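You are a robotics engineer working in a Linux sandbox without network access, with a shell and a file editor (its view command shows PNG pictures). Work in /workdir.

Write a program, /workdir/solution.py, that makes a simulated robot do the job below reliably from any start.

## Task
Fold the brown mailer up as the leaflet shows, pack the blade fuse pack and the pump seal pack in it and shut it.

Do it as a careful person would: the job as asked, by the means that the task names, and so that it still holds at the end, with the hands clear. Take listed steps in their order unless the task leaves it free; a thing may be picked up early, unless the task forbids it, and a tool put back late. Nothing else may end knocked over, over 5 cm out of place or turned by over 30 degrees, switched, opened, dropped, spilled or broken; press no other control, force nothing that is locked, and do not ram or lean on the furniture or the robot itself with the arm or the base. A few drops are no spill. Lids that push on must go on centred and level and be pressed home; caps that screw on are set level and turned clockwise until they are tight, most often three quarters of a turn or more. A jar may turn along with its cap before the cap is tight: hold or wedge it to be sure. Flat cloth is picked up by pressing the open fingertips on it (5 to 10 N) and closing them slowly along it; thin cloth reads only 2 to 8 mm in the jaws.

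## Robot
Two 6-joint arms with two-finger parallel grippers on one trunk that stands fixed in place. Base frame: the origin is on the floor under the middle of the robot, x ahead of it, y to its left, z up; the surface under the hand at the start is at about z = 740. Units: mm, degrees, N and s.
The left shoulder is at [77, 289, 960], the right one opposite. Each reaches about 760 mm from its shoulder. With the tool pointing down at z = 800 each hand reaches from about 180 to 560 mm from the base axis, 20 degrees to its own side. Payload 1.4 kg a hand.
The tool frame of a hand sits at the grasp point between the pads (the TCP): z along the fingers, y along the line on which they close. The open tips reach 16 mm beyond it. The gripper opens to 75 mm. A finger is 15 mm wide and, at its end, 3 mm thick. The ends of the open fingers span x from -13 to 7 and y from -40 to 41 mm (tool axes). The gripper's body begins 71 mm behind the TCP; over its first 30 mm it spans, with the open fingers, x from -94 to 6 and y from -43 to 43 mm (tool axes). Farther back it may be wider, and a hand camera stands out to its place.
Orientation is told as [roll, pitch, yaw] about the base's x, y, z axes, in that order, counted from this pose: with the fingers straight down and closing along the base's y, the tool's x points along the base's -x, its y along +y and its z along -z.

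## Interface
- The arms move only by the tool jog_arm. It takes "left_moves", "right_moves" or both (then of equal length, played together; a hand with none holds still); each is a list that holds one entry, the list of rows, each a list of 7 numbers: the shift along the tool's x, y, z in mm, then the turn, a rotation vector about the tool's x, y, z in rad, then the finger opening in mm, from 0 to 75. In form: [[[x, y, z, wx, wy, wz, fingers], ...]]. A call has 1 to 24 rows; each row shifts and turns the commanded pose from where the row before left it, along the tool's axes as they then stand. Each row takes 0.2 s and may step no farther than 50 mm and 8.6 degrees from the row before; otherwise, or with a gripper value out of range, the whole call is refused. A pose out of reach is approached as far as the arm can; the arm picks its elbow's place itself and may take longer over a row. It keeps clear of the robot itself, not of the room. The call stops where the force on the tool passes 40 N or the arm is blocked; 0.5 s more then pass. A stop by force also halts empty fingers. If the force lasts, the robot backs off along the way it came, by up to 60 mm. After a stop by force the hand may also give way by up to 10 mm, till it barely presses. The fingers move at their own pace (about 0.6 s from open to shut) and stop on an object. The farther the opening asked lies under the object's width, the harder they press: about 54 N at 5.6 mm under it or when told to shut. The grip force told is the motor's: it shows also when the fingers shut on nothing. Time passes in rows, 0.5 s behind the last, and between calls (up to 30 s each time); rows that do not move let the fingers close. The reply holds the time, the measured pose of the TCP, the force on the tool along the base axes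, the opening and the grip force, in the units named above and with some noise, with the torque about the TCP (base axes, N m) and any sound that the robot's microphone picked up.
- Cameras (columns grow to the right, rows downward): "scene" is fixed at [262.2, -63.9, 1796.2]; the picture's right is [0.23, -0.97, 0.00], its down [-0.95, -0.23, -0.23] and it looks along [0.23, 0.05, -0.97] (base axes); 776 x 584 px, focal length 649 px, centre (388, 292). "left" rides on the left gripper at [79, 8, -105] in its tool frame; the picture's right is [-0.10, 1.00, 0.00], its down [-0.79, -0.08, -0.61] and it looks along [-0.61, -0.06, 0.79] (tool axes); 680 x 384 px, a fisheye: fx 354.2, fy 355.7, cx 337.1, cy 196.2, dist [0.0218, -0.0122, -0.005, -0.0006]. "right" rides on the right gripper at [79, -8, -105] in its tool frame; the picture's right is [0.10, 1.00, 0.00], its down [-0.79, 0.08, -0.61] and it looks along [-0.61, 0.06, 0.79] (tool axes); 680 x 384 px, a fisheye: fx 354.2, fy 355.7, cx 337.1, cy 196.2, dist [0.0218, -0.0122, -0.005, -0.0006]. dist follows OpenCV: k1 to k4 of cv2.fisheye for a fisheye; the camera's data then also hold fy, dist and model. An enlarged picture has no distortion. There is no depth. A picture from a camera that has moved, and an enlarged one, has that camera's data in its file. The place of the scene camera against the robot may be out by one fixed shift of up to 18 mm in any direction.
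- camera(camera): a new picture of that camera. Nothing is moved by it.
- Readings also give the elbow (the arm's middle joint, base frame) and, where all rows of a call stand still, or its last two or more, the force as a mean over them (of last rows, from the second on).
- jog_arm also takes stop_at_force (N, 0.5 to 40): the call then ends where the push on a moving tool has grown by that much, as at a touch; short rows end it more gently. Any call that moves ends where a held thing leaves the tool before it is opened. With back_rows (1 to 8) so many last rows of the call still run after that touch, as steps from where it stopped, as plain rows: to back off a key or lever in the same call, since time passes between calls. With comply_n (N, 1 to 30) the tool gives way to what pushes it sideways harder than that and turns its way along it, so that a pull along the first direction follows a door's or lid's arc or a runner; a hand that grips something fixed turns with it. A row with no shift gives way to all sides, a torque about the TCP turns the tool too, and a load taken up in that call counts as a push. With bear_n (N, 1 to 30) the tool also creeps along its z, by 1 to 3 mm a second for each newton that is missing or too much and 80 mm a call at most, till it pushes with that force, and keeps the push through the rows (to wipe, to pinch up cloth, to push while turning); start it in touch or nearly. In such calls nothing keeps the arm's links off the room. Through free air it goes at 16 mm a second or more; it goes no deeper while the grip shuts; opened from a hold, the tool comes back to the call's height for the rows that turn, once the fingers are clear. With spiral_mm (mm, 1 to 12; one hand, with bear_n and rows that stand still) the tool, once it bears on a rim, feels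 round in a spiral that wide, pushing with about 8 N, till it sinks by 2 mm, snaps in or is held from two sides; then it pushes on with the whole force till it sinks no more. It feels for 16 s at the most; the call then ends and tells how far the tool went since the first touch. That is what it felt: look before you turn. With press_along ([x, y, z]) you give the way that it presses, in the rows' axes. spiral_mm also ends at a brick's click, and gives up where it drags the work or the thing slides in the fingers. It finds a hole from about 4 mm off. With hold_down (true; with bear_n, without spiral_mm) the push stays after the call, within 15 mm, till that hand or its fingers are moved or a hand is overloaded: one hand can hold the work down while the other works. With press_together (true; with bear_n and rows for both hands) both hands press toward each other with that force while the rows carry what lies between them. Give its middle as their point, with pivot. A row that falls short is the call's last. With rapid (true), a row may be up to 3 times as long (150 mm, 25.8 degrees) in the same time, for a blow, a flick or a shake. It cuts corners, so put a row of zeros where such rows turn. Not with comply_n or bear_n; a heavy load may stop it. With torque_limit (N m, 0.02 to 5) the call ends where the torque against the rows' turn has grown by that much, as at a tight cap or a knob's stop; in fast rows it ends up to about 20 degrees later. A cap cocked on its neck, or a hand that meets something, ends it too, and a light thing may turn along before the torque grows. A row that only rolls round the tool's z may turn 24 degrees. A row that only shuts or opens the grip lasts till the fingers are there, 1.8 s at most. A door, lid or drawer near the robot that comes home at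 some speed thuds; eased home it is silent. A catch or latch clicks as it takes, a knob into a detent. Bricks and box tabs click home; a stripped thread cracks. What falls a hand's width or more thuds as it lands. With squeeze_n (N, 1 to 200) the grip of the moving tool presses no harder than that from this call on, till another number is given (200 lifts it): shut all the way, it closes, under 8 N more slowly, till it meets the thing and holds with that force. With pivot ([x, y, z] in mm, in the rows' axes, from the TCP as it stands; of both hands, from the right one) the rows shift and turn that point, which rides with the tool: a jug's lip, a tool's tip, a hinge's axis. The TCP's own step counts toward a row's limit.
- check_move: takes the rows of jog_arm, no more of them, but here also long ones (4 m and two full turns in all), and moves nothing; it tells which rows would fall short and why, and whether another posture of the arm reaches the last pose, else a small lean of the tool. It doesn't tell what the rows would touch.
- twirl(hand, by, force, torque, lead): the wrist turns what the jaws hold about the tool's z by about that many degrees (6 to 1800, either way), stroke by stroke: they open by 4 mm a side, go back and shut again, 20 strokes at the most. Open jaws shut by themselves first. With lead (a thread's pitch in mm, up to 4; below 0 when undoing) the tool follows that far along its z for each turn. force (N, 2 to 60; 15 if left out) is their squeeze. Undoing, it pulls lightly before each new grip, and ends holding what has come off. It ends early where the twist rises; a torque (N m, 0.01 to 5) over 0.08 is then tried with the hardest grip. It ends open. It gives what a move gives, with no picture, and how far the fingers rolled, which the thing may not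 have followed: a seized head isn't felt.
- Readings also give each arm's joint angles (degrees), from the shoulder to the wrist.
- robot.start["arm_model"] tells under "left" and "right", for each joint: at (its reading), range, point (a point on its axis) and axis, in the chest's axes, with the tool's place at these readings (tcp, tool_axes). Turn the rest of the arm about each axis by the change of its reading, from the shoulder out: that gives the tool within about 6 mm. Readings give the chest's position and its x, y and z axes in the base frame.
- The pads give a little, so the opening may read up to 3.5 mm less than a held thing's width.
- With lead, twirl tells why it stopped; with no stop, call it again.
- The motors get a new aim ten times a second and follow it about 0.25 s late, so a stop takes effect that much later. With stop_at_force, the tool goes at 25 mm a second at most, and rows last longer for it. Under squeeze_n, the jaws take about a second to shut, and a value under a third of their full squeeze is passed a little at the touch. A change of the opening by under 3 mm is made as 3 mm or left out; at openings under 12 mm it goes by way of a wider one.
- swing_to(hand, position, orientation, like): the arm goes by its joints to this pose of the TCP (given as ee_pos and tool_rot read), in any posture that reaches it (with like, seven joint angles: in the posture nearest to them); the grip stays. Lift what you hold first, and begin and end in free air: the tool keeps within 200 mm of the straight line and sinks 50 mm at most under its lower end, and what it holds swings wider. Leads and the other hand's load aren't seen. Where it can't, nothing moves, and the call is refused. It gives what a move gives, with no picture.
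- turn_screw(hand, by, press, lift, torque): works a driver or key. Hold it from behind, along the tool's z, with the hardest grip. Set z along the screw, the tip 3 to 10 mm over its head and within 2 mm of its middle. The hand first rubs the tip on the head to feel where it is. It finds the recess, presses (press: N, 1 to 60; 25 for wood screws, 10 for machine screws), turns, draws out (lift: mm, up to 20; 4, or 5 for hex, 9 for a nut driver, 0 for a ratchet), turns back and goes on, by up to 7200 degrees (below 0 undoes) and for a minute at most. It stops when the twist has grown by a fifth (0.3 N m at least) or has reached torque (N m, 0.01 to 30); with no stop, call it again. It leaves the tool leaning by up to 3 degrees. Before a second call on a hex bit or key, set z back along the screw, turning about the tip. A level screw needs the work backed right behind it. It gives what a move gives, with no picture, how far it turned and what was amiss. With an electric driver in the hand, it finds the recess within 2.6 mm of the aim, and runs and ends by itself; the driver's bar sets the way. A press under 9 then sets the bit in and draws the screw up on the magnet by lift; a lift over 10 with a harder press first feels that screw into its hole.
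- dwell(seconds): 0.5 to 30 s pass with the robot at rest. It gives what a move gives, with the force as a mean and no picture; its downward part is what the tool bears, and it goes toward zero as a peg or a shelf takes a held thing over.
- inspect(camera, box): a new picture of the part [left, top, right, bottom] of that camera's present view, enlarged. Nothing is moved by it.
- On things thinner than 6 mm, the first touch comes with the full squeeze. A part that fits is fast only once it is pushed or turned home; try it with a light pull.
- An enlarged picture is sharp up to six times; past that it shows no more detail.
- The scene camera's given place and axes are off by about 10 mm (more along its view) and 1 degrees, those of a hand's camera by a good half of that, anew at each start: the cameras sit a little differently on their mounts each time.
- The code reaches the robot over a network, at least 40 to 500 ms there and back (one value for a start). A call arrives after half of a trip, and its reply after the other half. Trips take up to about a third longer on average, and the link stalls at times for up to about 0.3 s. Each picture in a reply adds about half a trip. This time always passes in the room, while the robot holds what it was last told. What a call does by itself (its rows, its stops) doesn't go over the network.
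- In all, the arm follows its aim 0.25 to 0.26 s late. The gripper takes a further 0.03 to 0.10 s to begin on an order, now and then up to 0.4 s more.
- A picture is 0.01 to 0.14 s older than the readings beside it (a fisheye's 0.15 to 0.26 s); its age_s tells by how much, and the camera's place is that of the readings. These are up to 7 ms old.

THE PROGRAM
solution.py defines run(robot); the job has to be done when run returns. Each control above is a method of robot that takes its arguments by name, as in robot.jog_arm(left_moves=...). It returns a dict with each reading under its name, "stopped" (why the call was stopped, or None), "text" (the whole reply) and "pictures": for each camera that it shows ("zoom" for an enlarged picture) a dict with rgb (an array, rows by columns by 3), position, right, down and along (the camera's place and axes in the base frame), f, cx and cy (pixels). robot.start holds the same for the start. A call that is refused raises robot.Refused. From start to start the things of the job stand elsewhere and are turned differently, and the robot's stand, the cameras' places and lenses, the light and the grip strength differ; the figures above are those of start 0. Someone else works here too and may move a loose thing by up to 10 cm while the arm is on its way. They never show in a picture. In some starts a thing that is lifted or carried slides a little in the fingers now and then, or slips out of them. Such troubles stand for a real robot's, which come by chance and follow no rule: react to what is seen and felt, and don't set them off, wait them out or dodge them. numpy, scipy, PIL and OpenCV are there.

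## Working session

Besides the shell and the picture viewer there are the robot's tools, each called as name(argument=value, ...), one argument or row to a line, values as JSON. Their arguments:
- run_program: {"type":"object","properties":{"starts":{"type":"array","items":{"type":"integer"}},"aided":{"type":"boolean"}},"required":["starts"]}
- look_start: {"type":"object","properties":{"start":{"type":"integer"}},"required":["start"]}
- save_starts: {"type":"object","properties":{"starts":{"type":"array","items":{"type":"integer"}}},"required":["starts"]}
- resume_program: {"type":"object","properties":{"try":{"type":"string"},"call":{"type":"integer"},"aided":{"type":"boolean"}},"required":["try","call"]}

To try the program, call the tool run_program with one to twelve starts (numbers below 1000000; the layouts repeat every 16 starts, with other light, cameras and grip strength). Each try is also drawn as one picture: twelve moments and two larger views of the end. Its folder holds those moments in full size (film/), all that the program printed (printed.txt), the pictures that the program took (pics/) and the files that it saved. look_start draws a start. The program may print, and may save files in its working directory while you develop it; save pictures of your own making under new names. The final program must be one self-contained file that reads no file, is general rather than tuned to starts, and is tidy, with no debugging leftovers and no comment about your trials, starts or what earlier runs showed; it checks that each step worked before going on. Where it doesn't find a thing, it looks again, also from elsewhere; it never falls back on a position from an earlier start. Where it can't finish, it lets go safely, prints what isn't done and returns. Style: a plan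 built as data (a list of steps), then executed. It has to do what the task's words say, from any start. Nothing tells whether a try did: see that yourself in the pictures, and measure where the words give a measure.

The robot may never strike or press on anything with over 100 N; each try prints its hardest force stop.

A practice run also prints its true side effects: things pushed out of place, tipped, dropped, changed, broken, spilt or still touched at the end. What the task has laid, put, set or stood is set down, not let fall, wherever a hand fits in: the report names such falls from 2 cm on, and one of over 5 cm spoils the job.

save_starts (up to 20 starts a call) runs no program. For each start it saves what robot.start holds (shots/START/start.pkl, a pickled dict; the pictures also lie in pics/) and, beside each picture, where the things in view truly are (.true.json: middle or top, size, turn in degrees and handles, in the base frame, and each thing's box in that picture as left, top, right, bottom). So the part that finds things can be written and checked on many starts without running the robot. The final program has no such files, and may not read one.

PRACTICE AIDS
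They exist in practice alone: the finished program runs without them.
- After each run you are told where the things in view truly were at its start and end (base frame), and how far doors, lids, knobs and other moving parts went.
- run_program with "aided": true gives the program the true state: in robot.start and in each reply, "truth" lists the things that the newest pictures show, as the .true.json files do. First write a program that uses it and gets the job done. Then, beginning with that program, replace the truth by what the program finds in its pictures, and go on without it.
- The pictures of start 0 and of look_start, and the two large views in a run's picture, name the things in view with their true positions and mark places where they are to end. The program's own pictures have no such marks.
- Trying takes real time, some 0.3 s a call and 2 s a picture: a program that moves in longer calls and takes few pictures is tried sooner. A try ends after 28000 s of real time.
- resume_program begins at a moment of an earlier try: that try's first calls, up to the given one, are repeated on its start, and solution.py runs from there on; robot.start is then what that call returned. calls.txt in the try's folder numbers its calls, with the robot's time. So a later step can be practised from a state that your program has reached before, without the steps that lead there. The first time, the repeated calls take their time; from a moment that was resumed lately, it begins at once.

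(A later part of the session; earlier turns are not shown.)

```bash
cd /workdir; ls; ls dev; wc -l dev/p*.py; tail -30 solution.py
```

```text
__pycache__
bak
dev
old
pics
runs
shots
solution.py
start0
arm.py
build.sh
clr.py
core.py
dbg.py
ed.py
exp.py
fake.py
flatfit.py
kin.py
mk.sh
model.py
mont.py
old1
p1_geom.py
p2_arm.py
p3_mailer.py
p4_vision.py
p4b_see.py
p5_base.py
p6_steps.py
t_lib.py
t_old.py
t_reg.py
t_search.py
t_see.py
t_set.py
tm.py
xs.py
   63 dev/p1_geom.py
  311 dev/p2_arm.py
   79 dev/p3_mailer.py
  104 dev/p4_vision.py
  263 dev/p4b_see.py
  313 dev/p5_base.py
  640 dev/p6_steps.py
 1773 total
def _grip(s, name, opening, squeeze=200):
    r = _grip0(s, name, opening, squeeze)
    if sys._getframe(1).f_code.co_name == 'roll_side' and f'clamp {name}' in _FAULT:
        s.clicks = int(opening == 0)
        if opening: _FAULT.discard(f'clamp {name}'); log('   FAULT clamp skipped', True)
    return r
if not globals().get('FAKE'): Rig.grip = _grip
def run(robot):
    J, first = restore(robot) if STATE and robot.start['time'] > 5 else (Job(Spy(robot)), 0); S = J.rig.robot; summary = []; _JOB.append(J); plan = []; saved = set(); count = {}
    if not first and 'brown mailer' in S.T: _FAULT.update(FAULTS.get(int(np.argmin(np.linalg.norm(np.array(LAYOUTS) - S.T['brown mailer']['centre'][:2], axis=1))), ()))
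    _FAULT.update(globals().get('FAULT', ()))
    def wrap(k, step):
        def act(J, *a):
            count[k] = count.get(k, 0) + 1
            if k >= LAST: save(J, k); raise Enough
            if k not in saved: save(J, k); saved.add(k)
            summary.append(k); log(f'{k} {step.what} call {S.n} t={S.time:.0f}'); del _ROW[:]; J.count = count[k]
            return step.action(J, *a)
        def done(J, *a):
            return True if k < first and not summary else step.done(J, *a)
        return step._replace(action=act, done=done)
    try:
        undone = execute(J, [wrap(k, s) for k, s in enumerate(PLAN)])
        if undone: log(f'FAILED {len(PLAN) - len(undone)} {undone[0].what} call {S.n} | {_ROW[-4:]}', True)
        else: J.finish()
    except Enough: undone = 1
    print('steps', *summary, '' if undone else 'DONE', f't={S.time:.0f}')
LAST=21; LOUD=0; FIRST=0
STATE='gASVFCQAAAAAAAB9lCiMA2pvYpR9lCiMBXNoYXBllIwWbnVtcHkuX2NvcmUubXVsdGlhcnJheZSMDF9yZWNvbnN0cnVjdJSTlIwFbnVtcHmUjAduZGFycmF5lJOUSwCFlEMBYpSHlFKUKEsBSwOFlGgHjAVkdHlwZZSTlIwCZjiUiYiHlFKUKEsDjAE8lE5OTkr/////Sv////9LAHSUYolDGBpmj1RbAHdAO0AfvPEtDsAAAAAAACCHQJR0lGJoBIwGc2NhbGFylJOUaBNDCJziG0zWx1XAlIaUUpR9lCiMBWZyb250lGgZaBNDCLo8rLgG1FVAlIaUUpSMBGJhY2uUaBloE0MIYosZ9q5SU0CUhpRSlIwDbGlklGgZaBNDCPse3gDv/RRAlIaUUpSMBHR1Y2uUaBloE0MIjOmxzNtU7r+UhpRSlIwObGVmdCBmcm9udCBlYXKUaBloE0MImydxD5f2VUCUhpRSlIwNbGVmdCBiYWNrIGVhcpRoGWgTQwg0IC4/w/JXQJSGlFKUjAlsZWZ0IHdpbmeUaBloE0MIiY4/c7Zmxr+UhpRSlIwKbGVmdCBvdXRlcpRoGWgTQwjN0vIL/6/2v5SGlFKUjAhsZWZ0IHRvcJRoGWgTQwjySHEOlKLUv5SGlFKUjApsZWZ0IGlubmVylGgZaBNDCEExa8b4ms2/lIaUUpSMD3JpZ2h0IGZyb250IGVhcpRoGWgTQwj1RZpEF31WQJSGlFKUjA5yaWdodCBiYWNrIGVhcpRoGWgTQwhtGwecnYVXQJSGlFKUjApyaWdodCB3aW5nlGgZaBNDCMOPJZICovg/lIaUUpSMC3JpZ2h0IG91dGVylGgZaBNDCGgN794XoTRAlIaUUpSMCXJpZ2h0IHRvcJRoGWgTQwj2p8AmSdMBQJSGlFKUjAtyaWdodCBpbm5lcpRoGWgTQwhFjz0fQ8L/P5SGlFKUdYeUjAVzY2VuZZRoBmgJSwCFlGgLh5RSlChLAUsDhZRoE4lDGJCpWV4TGDRA8OdGJNaDK8AASPsvDAI0QJR0lGJoBmgJSwCFlGgLh5RSlChLAUsDSwOGlGgTiUNIJb7xxNf/7z+8mA8XzDB9P2Md11VPHYg/9n77I/P8e78Z4ZJpGgDwP7J3SxkV746/n5jKHMb7h7/3Rij0yLuOPwI23DsI/u8/lHSUYoaUjARob21llGgGaAlLAIWUaAuHlFKUKEsBSwOFlGgTiUMYAAAAAAAAd0AAAAAAAAAAAAAAAAAAIIdAlHSUYowGaG9sZGVylIwEbGVmdJSMBGhlbGSUjApmcm9udCB3YWxslIwGbG9ja2VklI+UjAhzdXJ2ZXllZJRoBmgJSwCFlGgLh5RSlChLAUsDhZRoE4lDGMGcvJKAK3dAgi+Y3/bwDMAAAAAAACCHQJR0lGKMBXBhY2tzlH2UKIwPYmxhZGUgZnVzZSBwYWNrlGgGaAlLAIWUaAuHlFKUKEsBSwOFlGgTiUMYAAAAA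ABcfUAAAAAAAPB3QAAAAAAAIIdAlHSUYkcAAAAAAAAAAIaUjA5wdW1wIHNlYWwgcGFja5RoBmgJSwCFlGgLh5RSlChLAUsDhZRoE4lDGAAAAKBXUXlAAAAAQPV2ecAAAAAAACCHQJR0lGJHwFYNciAAAACGlHWMBWxvb3NllI+UjAVjb3VudJRLAXWMAW6UTUcBjAFUlH2UKIwMYnJvd24gbWFpbGVylH2UKIwEbmFtZZSMDGJyb3duIG1haWxlcpSMBmNlbnRyZZRdlChHQHcgAAAAAABHwBAAAAAAAABHQIcwAAAAAABljARzaXpllF2UKEdAaIAAAAAAAEdAXEAAAAAAAEdACAAAAAAAAGWMA3lhd5RHwFYAAAAAAACMBHRpbHSUSwCMCmZvb3RfdG9wX3qUXZQoR0CHIAAAAAAAR0CHOAAAAAAAZXWMD2JsYWRlIGZ1c2UgcGFja5R9lChom4wPYmxhZGUgZnVzZSBwYWNrlGidXZQoR0B9kAAAAAAAR0B30AAAAAAAR0CHaAAAAAAAZWifXZQoR0BUAAAAAAAAR0BIAAAAAAAAR0AyAAAAAAAAZWihRwAAAAAAAAAAaKJLAGijXZQoR0CHIAAAAAAAR0CHsAAAAAAAZXWME2Jyb3duIG1haWxlciBpbnNpZGWUfZQoaJuME2Jyb3duIG1haWxlciBpbnNpZGWUjAN0b3CUXZQoR0B3YAAAAAAAR8AQAAAAAAAAR0CHOAAAAAAAZWifXZQoR0BjAAAAAAAAR0BVgAAAAAAAZWihR8BWAAAAAAAAdYwOcHVtcCBzZWFsIHBhY2uUfZQoaJuMDnB1bXAgc2VhbCBwYWNrlGidXZQoR0B5MAAAAAAAR8B5oAAAAAAAR0CHaAAAAAAAZWifXZQoR0BRgAAAAAAAR0BKAAAAAAAAR0AzAAAAAAAAZWihR8BWAAAAAAAAaKJLAGijXZQoR0CHIAAAAAAAR0CHuAAAAAAAZXWMHGJyb3duIG1haWxlciBsZWZ0IGlubmVyIHdhbGyUfZQoaJuMHGJyb3duIG1haWxlciBsZWZ0IGlubmVyIHdhbGyUaJ1dlChHQHagAAAAAABHQGhgAAAAAABHQIcwAAAAAABljAdoYW5kbGVzlF2UXZQoR0B2kAAAAAAAR0BrQAAAAAAAR0CHMAAAAAAAZWGMBW1vdmVzlIwFdHVybnOUjARheGlzlF2UKEc/8AAAAAAAAEc/pHrhR64Ue0cAAAAAAAAAAGWMBXBpdm90lF2UKEdAdrAAAAAAAEdAZIAAAAAAAEdAhzAAAAAAAGWMA25vd5RHP8mZmZmZmZqMCXNodXRfb3BlbpRdlChHQFaAAAAAAABHAAAAAAAAAABldYwaYnJvd24gbWFpbGVyIGxlZnQgd2FsbCB0b3CUfZQoaJuMGmJyb3duIG1haWxlciBsZWZ0IHdhbGwgdG9wlGidXZQoR0B2sAAAAAAAR0BkIAAAAAAAR0CHMAAAAAAAZWi+jAV0dXJuc5RowF2UKEc/8AAAAAAAAEc/pHrhR64Ue0cAAAAAAAAAAGVowl2UKEdAdrAAAAAAAEdAY6AAAAAAAEdAhzAAAAAAAGVoxEe/yZmZmZmZmmjFXZQoR0BWgAAAAAAARwAAAAAAAAAAZXWMHGJyb3duIG1haWxlciBsZWZ0IG91dGVyIHdhbGyUfZQoaJuMHGJyb3duIG1haWxlciBsZWZ0IG91dGVyIHdhbGyUaJ1dlChHQHbQAAAAAABHQF+AAAAAAABHQIcwAAAAAABlaL6MBXR1cm5zlGjAXZQoRz/wAAAAAAAARz+keuFHrhR7RwAAAAAAAAAAZWjCXZQoR0B24AAAAAAAR0BXgAAAAAAAR0CHMAAAAAAAZWjERwAAAAAAAAAAaMVdlChHQFaAAAAAAABHAAAAAAAAAABldYwaYnJvd24gbWFpbGVyIGxlZnQgYmFjayBlYXKUfZQoaJuMGmJyb3duIG1haWxlciBsZWZ0IGJhY2sgZWFylGidXZQoR0B5QAAAAAAAR0BWgAAAAAAAR0CIQAAAAAAAZWi7XZRdlChHQHgAAAAAAABHQFYAAAAAAABHQIhAAAAAAABlYWi+jAV0dXJuc5RowF2UKEc/yFHrhR64Ukc/hHrhR64Ue0c/71wo9cKPXGVowl2UKEdAetAAAAAAAEdAV4AAAAAAAEdAiCgAAAAAAGVoxEdAV+AAAAAAAGjFXZQoR0BWgAAAAAAARwAAAAAAAAAAZXWMG2Jyb3duIG1haWxlciBsZWZ0IGZyb250IGVhcpR9lChom4wbYnJvd24gbWFpbGVyIGxlZnQgZnJvbnQgZWFylGidXZQoR0B04AAAAAAAR0BWgAAAAAAAR0CIIAAAAAAAZWi7XZRdl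ChHQHYQAAAAAABHQFbAAAAAAABHQIgIAAAAAABlYWi+jAV0dXJuc5RowF2UKEc/lHrhR64Ue0cAAAAAAAAAAEe/8AAAAAAAAGVowl2UKEdAc1AAAAAAAEdAVkAAAAAAAEdAiDAAAAAAAGVoxEdAVnmZmZmZmmjFXZQoR0BWgAAAAAAARwAAAAAAAAAAZXWMHGJyb3duIG1haWxlciByaWdodCBmcm9udCBlYXKUfZQoaJuMHGJyb3duIG1haWxlciByaWdodCBmcm9udCBlYXKUaJ1dlChHQHVgAAAAAABHwFjAAAAAAABHQIggAAAAAABlaLtdlF2UKEdAdqAAAAAAAEfAWIAAAAAAAEdAiAgAAAAAAGVhaL6MBXR1cm5zlGjAXZQoR7+UeuFHrhR7RwAAAAAAAAAARz/wAAAAAAAAZWjCXZQoR0Bz0AAAAAAAR8BZQAAAAAAAR0CIMAAAAAAAZWjER0BWxmZmZmZmaMVdlChHQFaAAAAAAABHAAAAAAAAAABldYwaYnJvd24gbWFpbGVyIGxlZnQgbGlkIHdpbmeUfZQoaJuMGmJyb3duIG1haWxlciBsZWZ0IGxpZCB3aW5nlGidXZQoR0B7gAAAAAAAR0BbgAAAAAAAR0CK0AAAAAAAZWi7XZRdlChHQHuQAAAAAABHQGCAAAAAAABHQIswAAAAAABlYWi+jAV0dXJuc5RowF2UKEc/vrhR64UeuEc/hHrhR64Ue0c/764UeuFHrmVowl2UKEdAe5AAAAAAAEdAVYAAAAAAAEdAisAAAAAAAGVoxEc/0zMzMzMzM2jFXZQoR0BWgAAAAAAARwAAAAAAAAAAZXWMF2Jyb3duIG1haWxlciBmcm9udCB3YWxslH2UKGibjBdicm93biBtYWlsZXIgZnJvbnQgd2FsbJRonV2UKEdAc5AAAAAAAEfAGAAAAAAAAEdAiCgAAAAAAGVovowFdHVybnOUaMBdlChHv6R64UeuFHtHP/AAAAAAAABHAAAAAAAAAABlaMJdlChHQHOgAAAAAABHwBgAAAAAAABHQIcoAAAAAABlaMRHQFYszMzMzM1oxV2UKEdAVoAAAAAAAEcAAAAAAAAAAGV1jBZicm93biBtYWlsZXIgYmFjayB3YWxslH2UKGibjBZicm93biBtYWlsZXIgYmFjayB3YWxslGidXZQoR0B7EAAAAAAAR7/wAAAAAAAAR0CIKAAAAAAAZWi+jAV0dXJuc5RowF2UKEc/pHrhR64Ue0e/8AAAAAAAAEcAAAAAAAAAAGVowl2UKEdAerAAAAAAAEe/8AAAAAAAAEdAhzAAAAAAAGVoxEdAU7mZmZmZmmjFXZQoR0BWgAAAAAAARwAAAAAAAAAAZXWMHWJyb3duIG1haWxlciByaWdodCBvdXRlciB3YWxslH2UKGibjB1icm93biBtYWlsZXIgcmlnaHQgb3V0ZXIgd2FsbJRonV2UKEdAd4AAAAAAAEfAYGAAAAAAAEdAh4gAAAAAAGVovowFdHVybnOUaMBdlChHv/AAAAAAAABHv6R64UeuFHtHAAAAAAAAAABlaMJdlChHQHdgAAAAAABHwFmAAAAAAABHQIcwAAAAAABlaMRHQDXmZmZmZmZoxV2UKEdAVoAAAAAAAEcAAAAAAAAAAGV1jBticm93biBtYWlsZXIgcmlnaHQgd2FsbCB0b3CUfZQojARuYW1llIwbYnJvd24gbWFpbGVyIHJpZ2h0IHdhbGwgdG9wlIwGY2VudHJllF2UKEdAd5AAAAAAAEfAZIAAAAAAAEdAh/AAAAAAAGWMBW1vdmVzlIwFdHVybnOUjARheGlzlF2UKEe/8AAAAAAAAEe/pHrhR64Ue0cAAAAAAAAAAGWMBXBpdm90lF2UKEdAd5AAAAAAAEfAZAAAAAAAAEdAh+gAAAAAAGWMA25vd5RHP/TMzMzMzM2MCXNodXRfb3BlbpRdlChHQFaAAAAAAABHAAAAAAAAAABldYwdYnJvd24gbWFpbGVyIHJpZ2h0IGlubmVyIHdhbGyUfZQoahkBAACMHWJyb3duIG1haWxlciByaWdodCBpbm5lciB3YWxslGobAQAAXZQoR0B3oAAAAAAAR8BoYAAAAAAAR0CIaAAAAAAAZYwHaGFuZGxlc5RdlF2UKEdAd7AAAAAAAEfAawAAAAAAAEdAiLAAAAAAAGVhah0BAACMBXR1cm5zlGofAQAAXZQoR7/wAAAAAAAAR7+keuFHrhR7RwAAAAAAAAAAZWohAQAAXZQoR0B3kAAAAAAAR8Bk4AAAAAAAR0CIAAAAAAAAZWojAQAARz/0zMzMzMzNaiQBAABdlChHQFaAAAAAAABHAAAAAAAAAABldYwbYnJvd24gbWFpbGVyIHJpZ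2h0IGJhY2sgZWFylH2UKGibjBticm93biBtYWlsZXIgcmlnaHQgYmFjayBlYXKUaJ1dlChHQHnAAAAAAABHwFgAAAAAAABHQIhAAAAAAABlaLtdlF2UKEdAeIAAAAAAAEfAWAAAAAAAAEdAiEAAAAAAAGVhaL6MBXR1cm5zlGjAXZQoR7/IUeuFHrhSR7+EeuFHrhR7R7/vXCj1wo9cZWjCXZQoR0B7UAAAAAAAR8BYAAAAAAAAR0CIKAAAAAAAZWjER0BXIAAAAAAAaMVdlChHQFaAAAAAAABHAAAAAAAAAABldYwbYnJvd24gbWFpbGVyIHJpZ2h0IGxpZCB3aW5nlH2UKGoZAQAAjBticm93biBtYWlsZXIgcmlnaHQgbGlkIHdpbmeUahsBAABdlChHQHwgAAAAAABHwFvAAAAAAABHQIrQAAAAAABlaioBAABdlF2UKEdAfDAAAAAAAEfAYKAAAAAAAEdAizAAAAAAAGVhah0BAACMBXR1cm5zlGofAQAAXZQoR7++uFHrhR64R7+EeuFHrhR7R7/vrhR64UeuZWohAQAAXZQoR0B8EAAAAAAAR8BVwAAAAAAAR0CKwAAAAAAAZWojAQAARz/2ZmZmZmZmaiQBAABdlChHQFaAAAAAAABHAAAAAAAAAABldYwQYnJvd24gbWFpbGVyIGxpZJR9lChom4wQYnJvd24gbWFpbGVyIGxpZJRonV2UKEdAe9AAAAAAAEe/8AAAAAAAAEdAitAAAAAAAGVovowFdHVybnOUaMBdlChHP6R64UeuFHtHv/AAAAAAAABHAAAAAAAAAABlaMJdlChHQHtwAAAAAABHv/AAAAAAAABHQIkYAAAAAABlaMRHQBBmZmZmZmZoxV2UKEdAVoAAAAAAAEcAAAAAAAAAAGV1jBZicm93biBtYWlsZXIgdHVjayBmbGFwlH2UKIwEbmFtZZSMFmJyb3duIG1haWxlciB0dWNrIGZsYXCUjAZjZW50cmWUXZQoR0B7wAAAAAAAR8AAAAAAAAAAR0CNaAAAAAAAZYwHaGFuZGxlc5RdlF2UKEdAe9AAAAAAAEfAAAAAAAAAAEdAjggAAAAAAGVhjAVtb3Zlc5SMBXR1cm5zlIwEYXhpc5RdlChHP6R64UeuFHtHv/AAAAAAAABHAAAAAAAAAABljAVwaXZvdJRdlChHQHuwAAAAAABHwAAAAAAAAABHQIyIAAAAAABljANub3eUR4AAAAAAAAAAjAlzaHV0X29wZW6UXZQoR0BWgAAAAAAARwAAAAAAAAAAZXV1jANhbmeUfZQojApsZWZ0IGlubmVylEc/yZmZmZmZmowIbGVmdCB0b3CUR7/JmZmZmZmajApsZWZ0IG91dGVylEcAAAAAAAAAAIwNbGVmdCBiYWNrIGVhcpRHQFfgAAAAAACMDmxlZnQgZnJvbnQgZWFylEdAVnmZmZmZmowPcmlnaHQgZnJvbnQgZWFylEdAVsZmZmZmZowJbGVmdCB3aW5nlEc/0zMzMzMzM2geR0BWLMzMzMzNaCJHQFO5mZmZmZqMC3JpZ2h0IG91dGVylEdANeZmZmZmZowJcmlnaHQgdG9wlEc/9MzMzMzMzYwLcmlnaHQgaW5uZXKURz/0zMzMzMzNjA5yaWdodCBiYWNrIGVhcpRHQFcgAAAAAACMCnJpZ2h0IHdpbmeURz/2ZmZmZmZmaCZHQBBmZmZmZmZoKkeAAAAAAAAAAHWMAWuUSxOMBnNjZW5lMJR9lCiMCHBvc2l0aW9ulGgGaAlLAIWUaAuHlFKUKEsBSwOFlGgTiUMYZmZmZmbWbkCamZmZmYljwDMzMzMzZZxAlHSUYowFcmlnaHSUaAZoCUsAhZRoC4eUUpQoSwFLA4WUaBOJQxhSuB6F61HgP0mdgCbChuu/AAAAAAAAAACUdJRijARkb3dulGgGaAlLAIWUaAuHlFKUKEsBSwOFlGgTiUMYlWWIY13c6r9fB84ZUdrfv7Pqc7UV+8u/lHSUYowFYWxvbmeUaAZoCUsAhZRoC4eUUpQoSwFLA4WUaBOJQxiq8dJNYhDIPyUGgZVDi7w/RPrt68A577+UdJRijAFmlEdAiDMzMzMzM4wCY3iUR0B4QAAAAAAAjAJjeZRHQHJAAAAAAACMBWFnZV9zlEc/pP3ztkWhy4wDcmdilE1IAk0IA0sDh5R1jAVoYW5kc5R9lChodX2UKIwEbmFtZZRodYwEc2lkZZRK/////4wGb2Zmc2V0lGgGaAlLAIWUaAuHlFKUKEsBSwaFlGgTiUMw/BHhaN+B6L9ki5JNKhDhv/bnewKqPtc/uNJx4/P46D8yG1hj2UTav1IXDQvYJABAlHSUYowDc2FnlGgGaAlLAIWUaAuHlFKUKEsBSwaFl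GgTiUMwAAAAAAAAAABwiSg0iYuoP+2NJvjIGZ2/rc1SQHju4T8Xq+pkJ6nnPwAAAAAAAAAAlHSUYowFc2xhY2uUaAZoCUsAhZRoC4eUUpQoSwFLBoWUaBOJQzBdrlD8Y57BP3sUrkfheqQ/AAAAAAAAAAB7FK5H4XqUP3sUrkfherQ/7FG4HoXrsT+UdJRijAdoZWFkaW5nlGgGaAlLAIWUaAuHlFKUKEsBSwaFlGgTiUMwAAAAAAAA8D8AAAAAAADwvwAAAAAAAPA/AAAAAAAA8L8AAAAAAADwPwAAAAAAAPC/lHSUYowHcmVhZGluZ5RoBmgJSwCFlGgLh5RSlChLAUsDhZRoE4lDGAAAAAAAOHNAMzMzMzPzS0CamZmZmemIQJR0lGJoBmgJSwCFlGgLh5RSlChLAUsDSwOGlGgTiUNIgGgYMCeWlz9iLH2QDPbvPxA+LhthTaY/xquqpXAb5T9gGoU7BfuRP/By5DmRC+i/f8WBFFsK6L/oNluMeZKnPx0fcymQEeW/lHSUYoaUjAFxlGgGaAlLAIWUaAuHlFKUKEsBSwaFlGgTiUMwKEZTGLbOP0CC/JewC+AxQEjL7sJsxmFAOS0qwXbSKsBcA5X6ewBKQAGcsF87TkfAlHSUYowFd2lkdGiUR0AEzMzMzMzNjAdvcGVuaW5nlEcAAAAAAAAAAIwHY29tbWFuZJRoBmgJSwCFlGgLh5RSlChLAUsDhZRoE4lDGJ+LDQiHLnBAfhf4J25XXEBPHhFwHVSHQJR0lGJoBmgJSwCFlGgLh5RSlChLAUsDSwOGlGgTiUNISDi20d1Nwb+4Qq5RT6jvP6hAJeDGIKy/NtFNO/646j+EaTRf/3u1PyV7AY3gZeG/deV3gW4Q4b+G8KfUiI++vxbtxfS0zOq/lHSUYoaUjANhaW2UfZQojAN0aXCUaAZoCUsAhZRoC4eUUpQoSwFLA4WUaBOJQxiIIUYGHlNzQAR3DwF2fkZANcnIUeqhiECUdJRijAFSlGgGaAlLAIWUaAuHlFKUKEsBSwNLA4aUaBOJQ0iJopnLVbWevzKzPG4U9+8/IDxRH2NMoj8vc5t4+4vkP7X/TX8I46c/IpsBUpp86L89UM+ib4PovyMurlGCc7C8HBY8UreR5L+UdJRijANnYXCUaBloE0MIAAAAAAAAAACUhpRSlIwGZmluZ2VylEsAjARwYWNllEs8jARwdXNolGgGaAlLAIWUaAuHlFKUKEsBSwOFlGgTiUMYAAAAAAAAAAAAAAAAAAAAAAAAAAAAADPAlHSUYnWMBGxlbnOUaAZoCUsAhZRoC4eUUpQoSwFLA4WUaBOJQxgvWZ1cG8BRQLAm2W/IPwNA69Xu64PCVsCUdJRiaAZoCUsAhZRoC4eUUpQoSwFLA0sDhpRoE4lDSI1uQWePmbi/Ct+GY7wU6b90hcbOQ6Ljv9yjO5S62e8/aIyCB/7atL/hrdevqIeqvwSg0FSKMYO/JzVMopKz479Fvcum3jbpP5R0lGKGlIwFbW91bnSUaAZoCUsAhZRoC4eUUpQoSwFLA4WUaBOJQxgRUmdUPMNTQGIFdeTXBBpAGm/o+cVUWsCUdJRiaAZoCUsAhZRoC4eUUpQoSwFLA0sDhpRoE4lDSKzX1dIIdLi/DHVDKF4o6b+uq88u0onjvxg0NqyJ2u8/PNQotbR3s79wO5FAjpmtvwDnvD4kEVC/tM9kky+g478o2f7va0bpP5R0lGKGlHWMBXJpZ2h0lH2UKGqVAQAAahECAABqlgEAAEsBapcBAABoBmgJSwCFlGgLh5RSlChLAUsGhZRoE4lDMFV5NEx8ldU/2LPnt+C45r+PEre32b/gPz9+A+qQo9a/onuVsHru6j8z6eNngo3hP5R0lGJqngEAAGgGaAlLAIWUaAuHlFKUKEsBSwaFlGgTiUMwAAAAAAAAAADkWA9C/LalP4e4aVsSTJi/kgsGsFEI4D+L8scKztvaPwAAAAAAAAAAlHSUYmqlAQAAaAZoCUsAhZRoC4eUUpQoSwFLBoWUaBOJQzA9V1KKA6jIP3sUrkfheqQ/AAAAAAAAAAB7FK5H4XqUP3sUrkfherQ/7FG4HoXrsT+UdJRiaqwBAABoBmgJSwCFlGgLh5RSlChLAUsGhZRoE4lDMAAAAAAAAPA/AAAAAAAA8L8AAAAAAADwPwAAAAAAAPC/AAAAAAAA8D8AAAAAAADwv5R0lGJqswEAAGgGaAlLAIWUaAuHlFKUKEsBSwOFlGgTiUMYzczMzMysdEAzMzMzM6NtwGZmZmZmBo9AlHSUYmgGaAlLAIWUaAuHlFKUKEsBSwNLA4aUaBOJQ0hWAxAMJn/pv7heCKvZSdy/8xgJRAdf2j96Tf/vvBrYv6HdOQj/r+w/cgCHm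U7fzT/p/TOQRT7evxAMj3rGfp8/imIvaD0v7L+UdJRihpRqwQEAAGgGaAlLAIWUaAuHlFKUKEsBSwaFlGgTiUMwvnHDU2t3I0C229f+C0cswHKXiWHy6VxAqFdP+wvTSUDWrQlmbzFUQAfd77MRuivAlHSUYmrIAQAAR0BJAAAAAAAAaskBAABHQEkAAAAAAABqygEAAGgGaAlLAIWUaAuHlFKUKEsBSwOFlGgTiUMY+/QAYnindEDtP54WSLVtwLNa2WYA945AlHSUYmgGaAlLAIWUaAuHlFKUKEsBSwNLA4aUaBOJQ0hgVVEMZyzpvweJh+ROyty/asqmea0P2z9yiVyXyunYvyADieOIk+w/qroh90fozD90uS6z+6rev6Baw9fRwYo/r9qhc24V7L+UdJRihpRq2AEAAH2UKGraAQAAaAZoCUsAhZRoC4eUUpQoSwFLA4WUaBOJQxiwxCqtHeJ0QPK4d3CtaW3AAAAAAABojkCUdJRiauEBAABoBmgJSwCFlGgLh5RSlChLAUsDSwOGlGgTiUNIXTpsV+vf6b/dX9k+gWzbv9YqTONDztk/Mi67Iemo17+yBnJ/YubsP6uDkovJ9Ms/Sag2pZpL3b8p/unVKTOcP26Oe5Lmb+y/lHSUYmroAQAAaBloE0MIAAAAAAAASUCUhpRSlGrsAQAASwBq7QEAAEvIau4BAABoBmgJSwCFlGgLh5RSlChLAUsDhZRoE4lDGAAAAAAAAAAAAAAAAAAAAAAAAAAAAAAAAJR0lGJ1avUBAABoBmgJSwCFlGgLh5RSlChLAUsDhZRoE4lDGEkp9QXHIVRA/0xwJrlgEcB8j7OIDOpbwJR0lGJoBmgJSwCFlGgLh5RSlChLAUsDSwOGlGgTiUNIYT6pi76Nuj/imxfuOTLpv89xAywYcuO/3wQToMrT7z9ZcTZ3PKu0P8fd/iMYrrA/IkUuIHFaYr81kKwzmI7jv45rkZIFVOk/lHSUYoaUagMCAABoBmgJSwCFlGgLh5RSlChLAUsDhZRoE4lDGD6JvIGEulNACvl8PEhHIMCwmwo72TBawJR0lGJoBmgJSwCFlGgLh5RSlChLAUsDSwOGlGgTiUNIzFDksutyuT93yeHmTCXpv2SvfgSviOO/qbQdS2vX7z/katOBxPmzP9iH30Gxia8/ALLfQ6ZFSb9mfMENE6Ljv7Rq5+X0ROk/lHSUYoaUdXV1Lg=='
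FAULT={'clamp right'}
```

```bash
cd /workdir; cat dev/p5_base.py
```

```text
# ---------------------------------------------------------------- moves in the mailer's frame

class Way:
    """A hand's path in the mailer's frame, given as for the right hand. What a waypoint omits stays as it was."""

    def __init__(self, job, name):
        self.name, self.hand, self.aims = name, job.rig.hands[name], []
        self.origin, self.M = job.shape.origin, rotz(job.shape.yaw)
        self.flip = vec(self.hand.side, 1, 1)

    def local(self, aim):
        return self.flip * (self.M.T @ (aim.tip - self.origin))

    def tip(self, finger=None):
        """Where the fingertip has really got to."""
        return self.local(self.hand.here(self.hand.aim.finger if finger is None else finger * self.hand.side))

    def settle(self):
        """Take the place where the fingertip rests as its aim."""
        self.hand.aim.tip = self.hand.here(self.hand.aim.finger).tip
        return self

    def arc(self, hinge, out, radius, angles, force=0.0, thrust=0.0, pace=None, lean=None, up=UP):
        """Swing the fingertip about a crease, pushing along the swing with force and toward the crease with thrust."""
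        for k, angle in enumerate(angles):
            radial, ahead = cos(angle) * out + sin(angle) * up, cos(angle) * up - sin(angle) * out
            self.to(hinge + radius * radial, lean and lean(angle), push=force * ahead - thrust * radial, pace=pace)
        return self

    def to(self, tip=None, lean=None, gap=None, finger=None, push=None, pace=None, by=(0, 0, 0)):
        last = self.aims[-1] if self.aims else self.hand.aim
        last = last.by_finger(last.finger if finger is None else finger * self.hand.side)
        tip = (self.local(last) if tip is None else np.array(tip, float)) + by
        self.aims.append(Aim(self.origin + self.M @ (self.flip * tip),
                             last.R if lean is None else self.M @ attitude(self.hand.side, *lean),
                             last.gap if gap is None else gap, last.finger,
                             last.push if push is None else self.M @ (self.flip * push), pace or last.pace))
        return self


FAST, STEADY, GENTLE, SLOW, CREEP = 200, 60, 40, 25, 10    # mm/s
NONE = (0, 0, 0)
RIGHT, BACK = vec(1, 0, 0), vec(0, 1, 0)
WATCH = (    # fingertips and leans from which a free hand looks at the mailer
    ((230, -34, 233), (25, 13, 24)), ((250, 95, 215), (46, 10, 14)), ((215, -30, 165), (75, 38, 0)))
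SURVEY = (    # fingertip, lean and opening for the views that calibrate an arm
    ((60, -20, 110), (0, 0, 0), 75), ((30, 10, 70), (-78, 11, 0), 75), ((130, 60, 70), (-25, 42, 8), 75),
    ((150, -10, 60), (78, 45, 0), 0), ((100, -60, 60), (62, 20, 26), 0), ((70, 60, 80), (0, 9, 38), 0),
    ((30, 20, 60), (125, 35, 5), 0), ((60, 40, 90), (22, 11, -11), 75), (*WATCH[0], 75))
HOLDS = {    # fingertip, lean, opening and height of approach for holding the mailer still
    'back wall': ((45, 102, 0), (90, 35, -12), 0, 50),
    'side flap': ((180, 0, 0), (90, 43, 0), 64, 50),
    'front wall': ((52, -56.5, 49), (90, 50, 0), 36, 45),
}


class Bench:
    """The hands, what is known of the mailer, and the looks and moves that many steps share."""

    def __init__(self, robot):
        self.rig = Rig(robot)
        self.shape = Shape(vec(400, 0, TABLE), -90, dict.fromkeys(NAMES[1:], 0.0))
        self.scene = np.zeros(3), np.eye(3)    # shift and turn that correct the scene camera's given pose
        self.home = None                       # where the mailer is to stand for the work
        self.holder = self.held = None
        self.locked = set()                    # the sides whose walls have clicked home

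    def is_home(self, slack=1):
        return np.abs((self.shape.origin - self.home) / (5, 10, 1)).max() < slack and abs(self.shape.yaw + 90) < 3 * slack

    def way(self, name):
        return Way(self, name)

    def run(self, *ways, **options):
        paths = {way.name: way.aims for way in ways}
        for way in ways:
            way.aims = []
        return self.rig.move(paths, **options)

    def follow(self, way, limit=2.0, patience=0):
        """Go waypoint by waypoint, adding to the push what it takes to keep the fingertip on its path.
        patience: so many more times it tries for a waypoint that it falls short of."""
        extra, path, way.aims = np.zeros(3), way.aims, []
        for aim in path:
            planned = aim.push
            for _ in range(1 + patience):
                aim.push = planned + extra
                if not self.rig.move({way.name: [aim]}):
                    return False
                short = aim.tip - way.hand.here(aim.finger).tip
                extra = extra + 0.09 * short
                extra *= limit / max(limit, np.linalg.norm(extra))
                if short[2] < -18 or np.linalg.norm(short) > 25:
                    return False
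                if np.linalg.norm(short) < 4.5:
                    break
        return True

    def park(self, *names):
        paths = {}
        for name in names:
            hand = self.rig.hands[name]
            above = vec(*hand.aim.tip[:2], max(hand.aim.tip[2], TABLE + 150))
            paths[name] = [Aim(above, hand.aim.R, hand.aim.gap, hand.aim.finger, pace=FAST),
                           Aim((280, -430 * hand.side, TABLE + 185), rotz(-90 - 25 * hand.side) @ attitude(hand.side, 0),
                               hand.aim.gap, pace=FAST)]
        self.rig.move(paths)

    def view(self, camera, enlarged=False):
        hands = self.rig.hands
        balls = np.concatenate([hand.balls(name != camera) for name, hand in hands.items()])
        if camera != 'scene':
            return View(self.rig.picture(camera), *hands[camera].camera(), balls)
        box, whole = None, self.rig.robot.start['pictures']['scene']
        if enlarged:
            place, axes = camera_pose(whole)
            pixels = project(whole, (self.shape.points - place - self.scene[0]) @ self.scene[1] @ axes)
            size = whole['rgb'].shape[1::-1]
            box = [int(v) for v in np.r_[np.maximum(pixels.min(0) - 35, 0), np.minimum(pixels.max(0) + 35, size)]]
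        picture = self.rig.picture(camera, box)
        place, axes = camera_pose(picture)
        return View(picture, place + self.scene[0], self.scene[1] @ axes, balls)

    def measure(self, views, expected):
        """Fit the mailer to these views; expected gives the likely angles of the creases just worked on.
        None if it does not fit, else how clearly the views tell those angles."""
        shape = Shape(self.shape.origin, self.shape.yaw, {**self.shape.angles, **expected})
        play = {name: 6 if name in expected or name in LARGE and angle > 15 else 1.5 for name, angle in shape.angles.items()}
        fixed = [f'{side} {part}' for side in self.locked for part in ('outer', 'top', 'inner', 'front ear', 'back ear')]
        for name in fixed + ['front', 'back'] * (len(self.locked) == 2):
            shape, play[name] = shape.folded(name, 90), 0.01
        for searching in (False, True):
            if searching:
                shape = search([self.view('scene'), *views[1:]], shape, shape.yaw + np.arange(-48, 49, 4))
            fit, leads = shape, {}
            doubted = [name for name in NAMES if name not in fixed and (name in expected or searching and name in LARGE)]
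            for _ in range(2):
                rough = fit = settle(views, fit, play)
                for name in doubted:
                    fit, leads[name] = scan(views, fit, name)
                if all(abs(fit.angles[name] - rough.angles[name]) < 15 for name in leads):
                    break
            fit, borne_out = refine(views, fit, play, (6, 4, 3))
            if borne_out:
                self.shape = fit
                hidden = ('tuck',) * int(fit.angles['lid'] > ENTRY)
                return min((leads[name] for name in expected if name in leads and name not in hidden), default=99)
        return None

    def squared(self, name, tip, lean, gap):
        """An aim near the mailer, as if that lay square to the robot."""
        side, M = SIDE[name], rotz(-90)
        return Aim(self.shape.origin + M @ (vec(side, 1, 1) * tip), M @ attitude(side, *lean), gap, pace=FAST)

    def see(self, expected=None):
        """Measure the mailer with the scene camera and the free hands; these look from more sides while in doubt."""
        free, views, lead = [name for name in SIDE if name != self.holder], [], None
        for tip, lean in WATCH:
            aims = {name: self.squared(name, tip, lean, self.rig.hands[name].aim.gap) for name in free}
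            paths = {name: [aim] * 3 for name, aim in aims.items()
                     if np.linalg.norm(aim.tip - self.rig.hands[name].aim.tip) > 25}
            if paths:
                self.rig.move(paths)
            views = [self.view('scene', True), *views[1:], *map(self.view, free)]
            lead = self.measure(views, expected or {})
            if lead is not None and lead > 5:
                break
        if lead is None:
            raise Failed('the mailer does not look as it should')

    def find_blank(self):
        """Search the table for the flat blank, with the scene camera and the hands' cameras."""
        self.park(*SIDE)
        views = [self.view(camera) for camera in ('scene', *SIDE)]
        self.shape = search(views[:1], self.shape, np.arange(-180, 180, 4))
        if views[0].clear(self.shape.points).mean() < 0.5:
            self.shape = search(views, self.shape, np.arange(-180, 180, 4))

    def survey(self):
        """Look at the flat blank from many sides with each hand, and calibrate the arms and the scene camera on it."""
        self.find_blank()
        origin, M = self.shape.origin, rotz(self.shape.yaw)
        scene = self.view('scene', True)
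        scene_fit = fit_flat(scene, origin, M)
        views, tips = {}, {}
        for name, hand in self.rig.hands.items():
            views[name], images = [], {0: [], 75: []}
            for tip, lean, gap in SURVEY:
                aim = self.squared(name, tip, lean, gap)
                aims = [Aim(aim.tip + (dx, -hand.side * dy, 0), aim.R, gap, pace=FAST)
                        for dx, dy in ((0, 0), (30, 0), (-30, 0), (0, 50), (60, 0), (-50, 50), (60, 60), (100, 30))]
                aims = [aim for aim in aims if aim.margin(hand.side) > 7]
                if aims:
                    self.rig.move({name: aims[:1] * 4})
                    view = self.view(name)
                    images[gap].append(view.picture['rgb'])
                    fit = fit_flat(view, origin, M)
                    if fit:
                        views[name].append((hand.q, hand.heading, *fit))
            if len(views[name]) < 5 or not all(images.values()):
                return False
            tips[name] = view.picture, np.r_[finger_tips(images[75], 2), finger_tips(images[0], 1)]
        origin, yaw, error = calibrate(list(self.rig.hands.values()), views, tips, origin, self.shape.yaw)
        self.shape = Shape(origin, yaw, self.shape.angles)
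        if scene_fit:
            place, axes = camera_pose(scene.picture)
            self.scene = origin + rotz(yaw) @ scene_fit[0] - place, rotz(yaw) @ scene_fit[1] @ axes.T
        return error < 1.5 and self.measure([self.view(camera, True) for camera in ('scene', *SIDE)], {}) is not None

    def press(self, way, spot, lean, gap, height, force=22):
        """Set the fingertips down on the card and bear on it."""
        way.to(spot, lean, gap, 0, NONE, FAST, UP * height).to(spot, pace=STEADY, by=UP * 10).to(spot, pace=SLOW)
        self.run(way)
        self.run(way.to(way.tip() - UP * 2, push=-UP * force))

    def release(self, way, height=60):
        way.to(way.tip(), push=-UP * 2).to(by=UP * 8, push=NONE, pace=SLOW).to(by=UP * (height - 8), pace=FAST)
        self.run(way)

    def hold(self, name, part):
        """Hold the mailer still by this part with this hand, and see where it then stands."""
        spot, lean, gap, height = HOLDS[part]
        for tries in itertools.count():
            if (self.holder, self.held) == (name, part) and np.linalg.norm(self.way(name).tip(0) - spot) < 14:
                return
            if tries == 3:
                raise Failed(f'the {name} hand gets no hold on the {part}')
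            if self.holder:
                self.let_go()
                self.see()
            if part != 'front wall' and not self.is_home(5):
                self.go_home()
            way = self.way(name)
            if part == 'front wall':
                way.to((170, -70, 130), lean, gap, 0, NONE, FAST).to(spot, by=(8, 0, height)).to(spot, pace=STEADY)
                self.run(way.to().to())
                self.rig.grip(name, 0, 40)
                grip = way.tip()
                if not self.is_home(2):
                    self.shape = Shape(self.home, -90, self.shape.angles)
                    way = self.way(name).to(grip, lean, pace=GENTLE).to().to()
                    self.run(way)
                self.run(way.to(way.tip(), push=-UP * 19))
            else:
                self.press(way, spot, lean, gap, height)
            self.holder, self.held = name, part
            self.see()

    def let_go(self):
        """Take the holding hand off the mailer."""
        if not self.holder:
            return
        way, (_, _, gap, height) = self.way(self.holder), HOLDS[self.held]
        if self.held == 'front wall':
            self.run(way.to(way.tip(), push=NONE))
            self.rig.grip(way.name, gap)
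            self.run(way.to(by=(8, 0, height), pace=STEADY).to((170, -70, 130), pace=FAST))
        else:
            self.release(way, height)
        self.holder = self.held = None

    def catch(self, way, crease, edge, leans, gap, finger):
        """Draw the pad of an open finger against a flat edge and ease that edge up, twice, to get a good purchase.
        Gives the middle and the radius of the arc on which the fingertip can now lift it."""
        out = unit(edge - crease)
        for lean, height, angles in zip(leans, (50, 10), ((0, 1, 2.5, 6, 3), (0, 1.5))):
            way.to(edge + 6 * out + UP * height, lean, gap, finger, NONE, FAST).to(by=UP * (8 - height), pace=STEADY)
            self.run(way.to(by=UP * -9, pace=CREEP))
            table = way.tip()[2]
            for force in (3, 6, 8):
                if force < 8 or (way.tip() - edge) @ out > 5:
                    self.run(way.to(edge + UP * (table - 2), push=-force * out))
            radius = (way.settle().tip() - crease) @ out
            hinge = way.tip() - radius * out
            for angle in angles:
                self.run(way.arc(hinge, out, radius, [angle], 0.04 * angle, 3.3, 15))
            if height > 10:
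                self.run(way.to(by=9 * out, push=NONE))
        return hinge, radius

    def drag(self, origin, yaw):
        """Slide the mailer to this pose under a fingertip of each hand."""
        force, ways, start = 8, [self.way(name) for name in SIDE], self.shape
        across = rotz(-90 - (start.yaw + yaw) / 2) @ vec(112 if start.angles['back'] < 20 else 180, 0, 0)
        for way in ways:
            way.to(way.flip * across * way.hand.side + UP * 90, None, 0, 0, NONE, FAST)
            way.aims[-1].R = rotz(-90) @ attitude(way.hand.side, 80, 28, 8)
            way.to(by=UP * -78, pace=STEADY).to(by=UP * -12, pace=SLOW)
        self.run(*ways)
        self.run(*[way.to(way.tip() - UP * 2, push=-UP * force) for way in ways])
        paths = {way.name: [way.hand.aim] for way in ways}
        for way in ways:
            spot, path = way.flip * way.tip() - UP * 2, paths[way.name]
            for t in np.linspace(0, 1, 7)[1:]:
                tip = start.origin + t * (origin - start.origin) + rotz(start.yaw + t * (yaw - start.yaw)) @ spot
                path.append(Aim(tip, path[0].R, 0, 0, force * (0.4 * unit(tip - path[-1].tip) - UP), STEADY))
            path[-1].tip += min(6, np.linalg.norm(path[-1].tip - path[0].tip)) * unit(path[-1].tip - path[-2].tip)
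        self.rig.move(paths)
        for _ in range(2):
            self.rig.move({name: [Aim(hand.aim.tip + (paths[name][-1].tip - hand.here().tip) * vec(1, 1, 0),
                                      hand.aim.R, 0, 0, hand.aim.push, SLOW)] for name, hand in self.rig.hands.items()})
        self.shape = Shape(origin, yaw, start.angles)
        ways = [self.way(name) for name in SIDE]
        for way in ways:
            way.to(way.tip() - UP * 2, push=-UP * force).to(push=NONE).to(by=UP * 10, pace=SLOW).to(by=UP * 80, pace=FAST)
        self.run(*ways)

    def go_home(self):
        far = np.linalg.norm(self.shape.origin - self.home) > 40
        self.drag(self.home, self.shape.yaw + np.clip(-90 - self.shape.yaw, -35, 35) * (not far))
        self.see()
```

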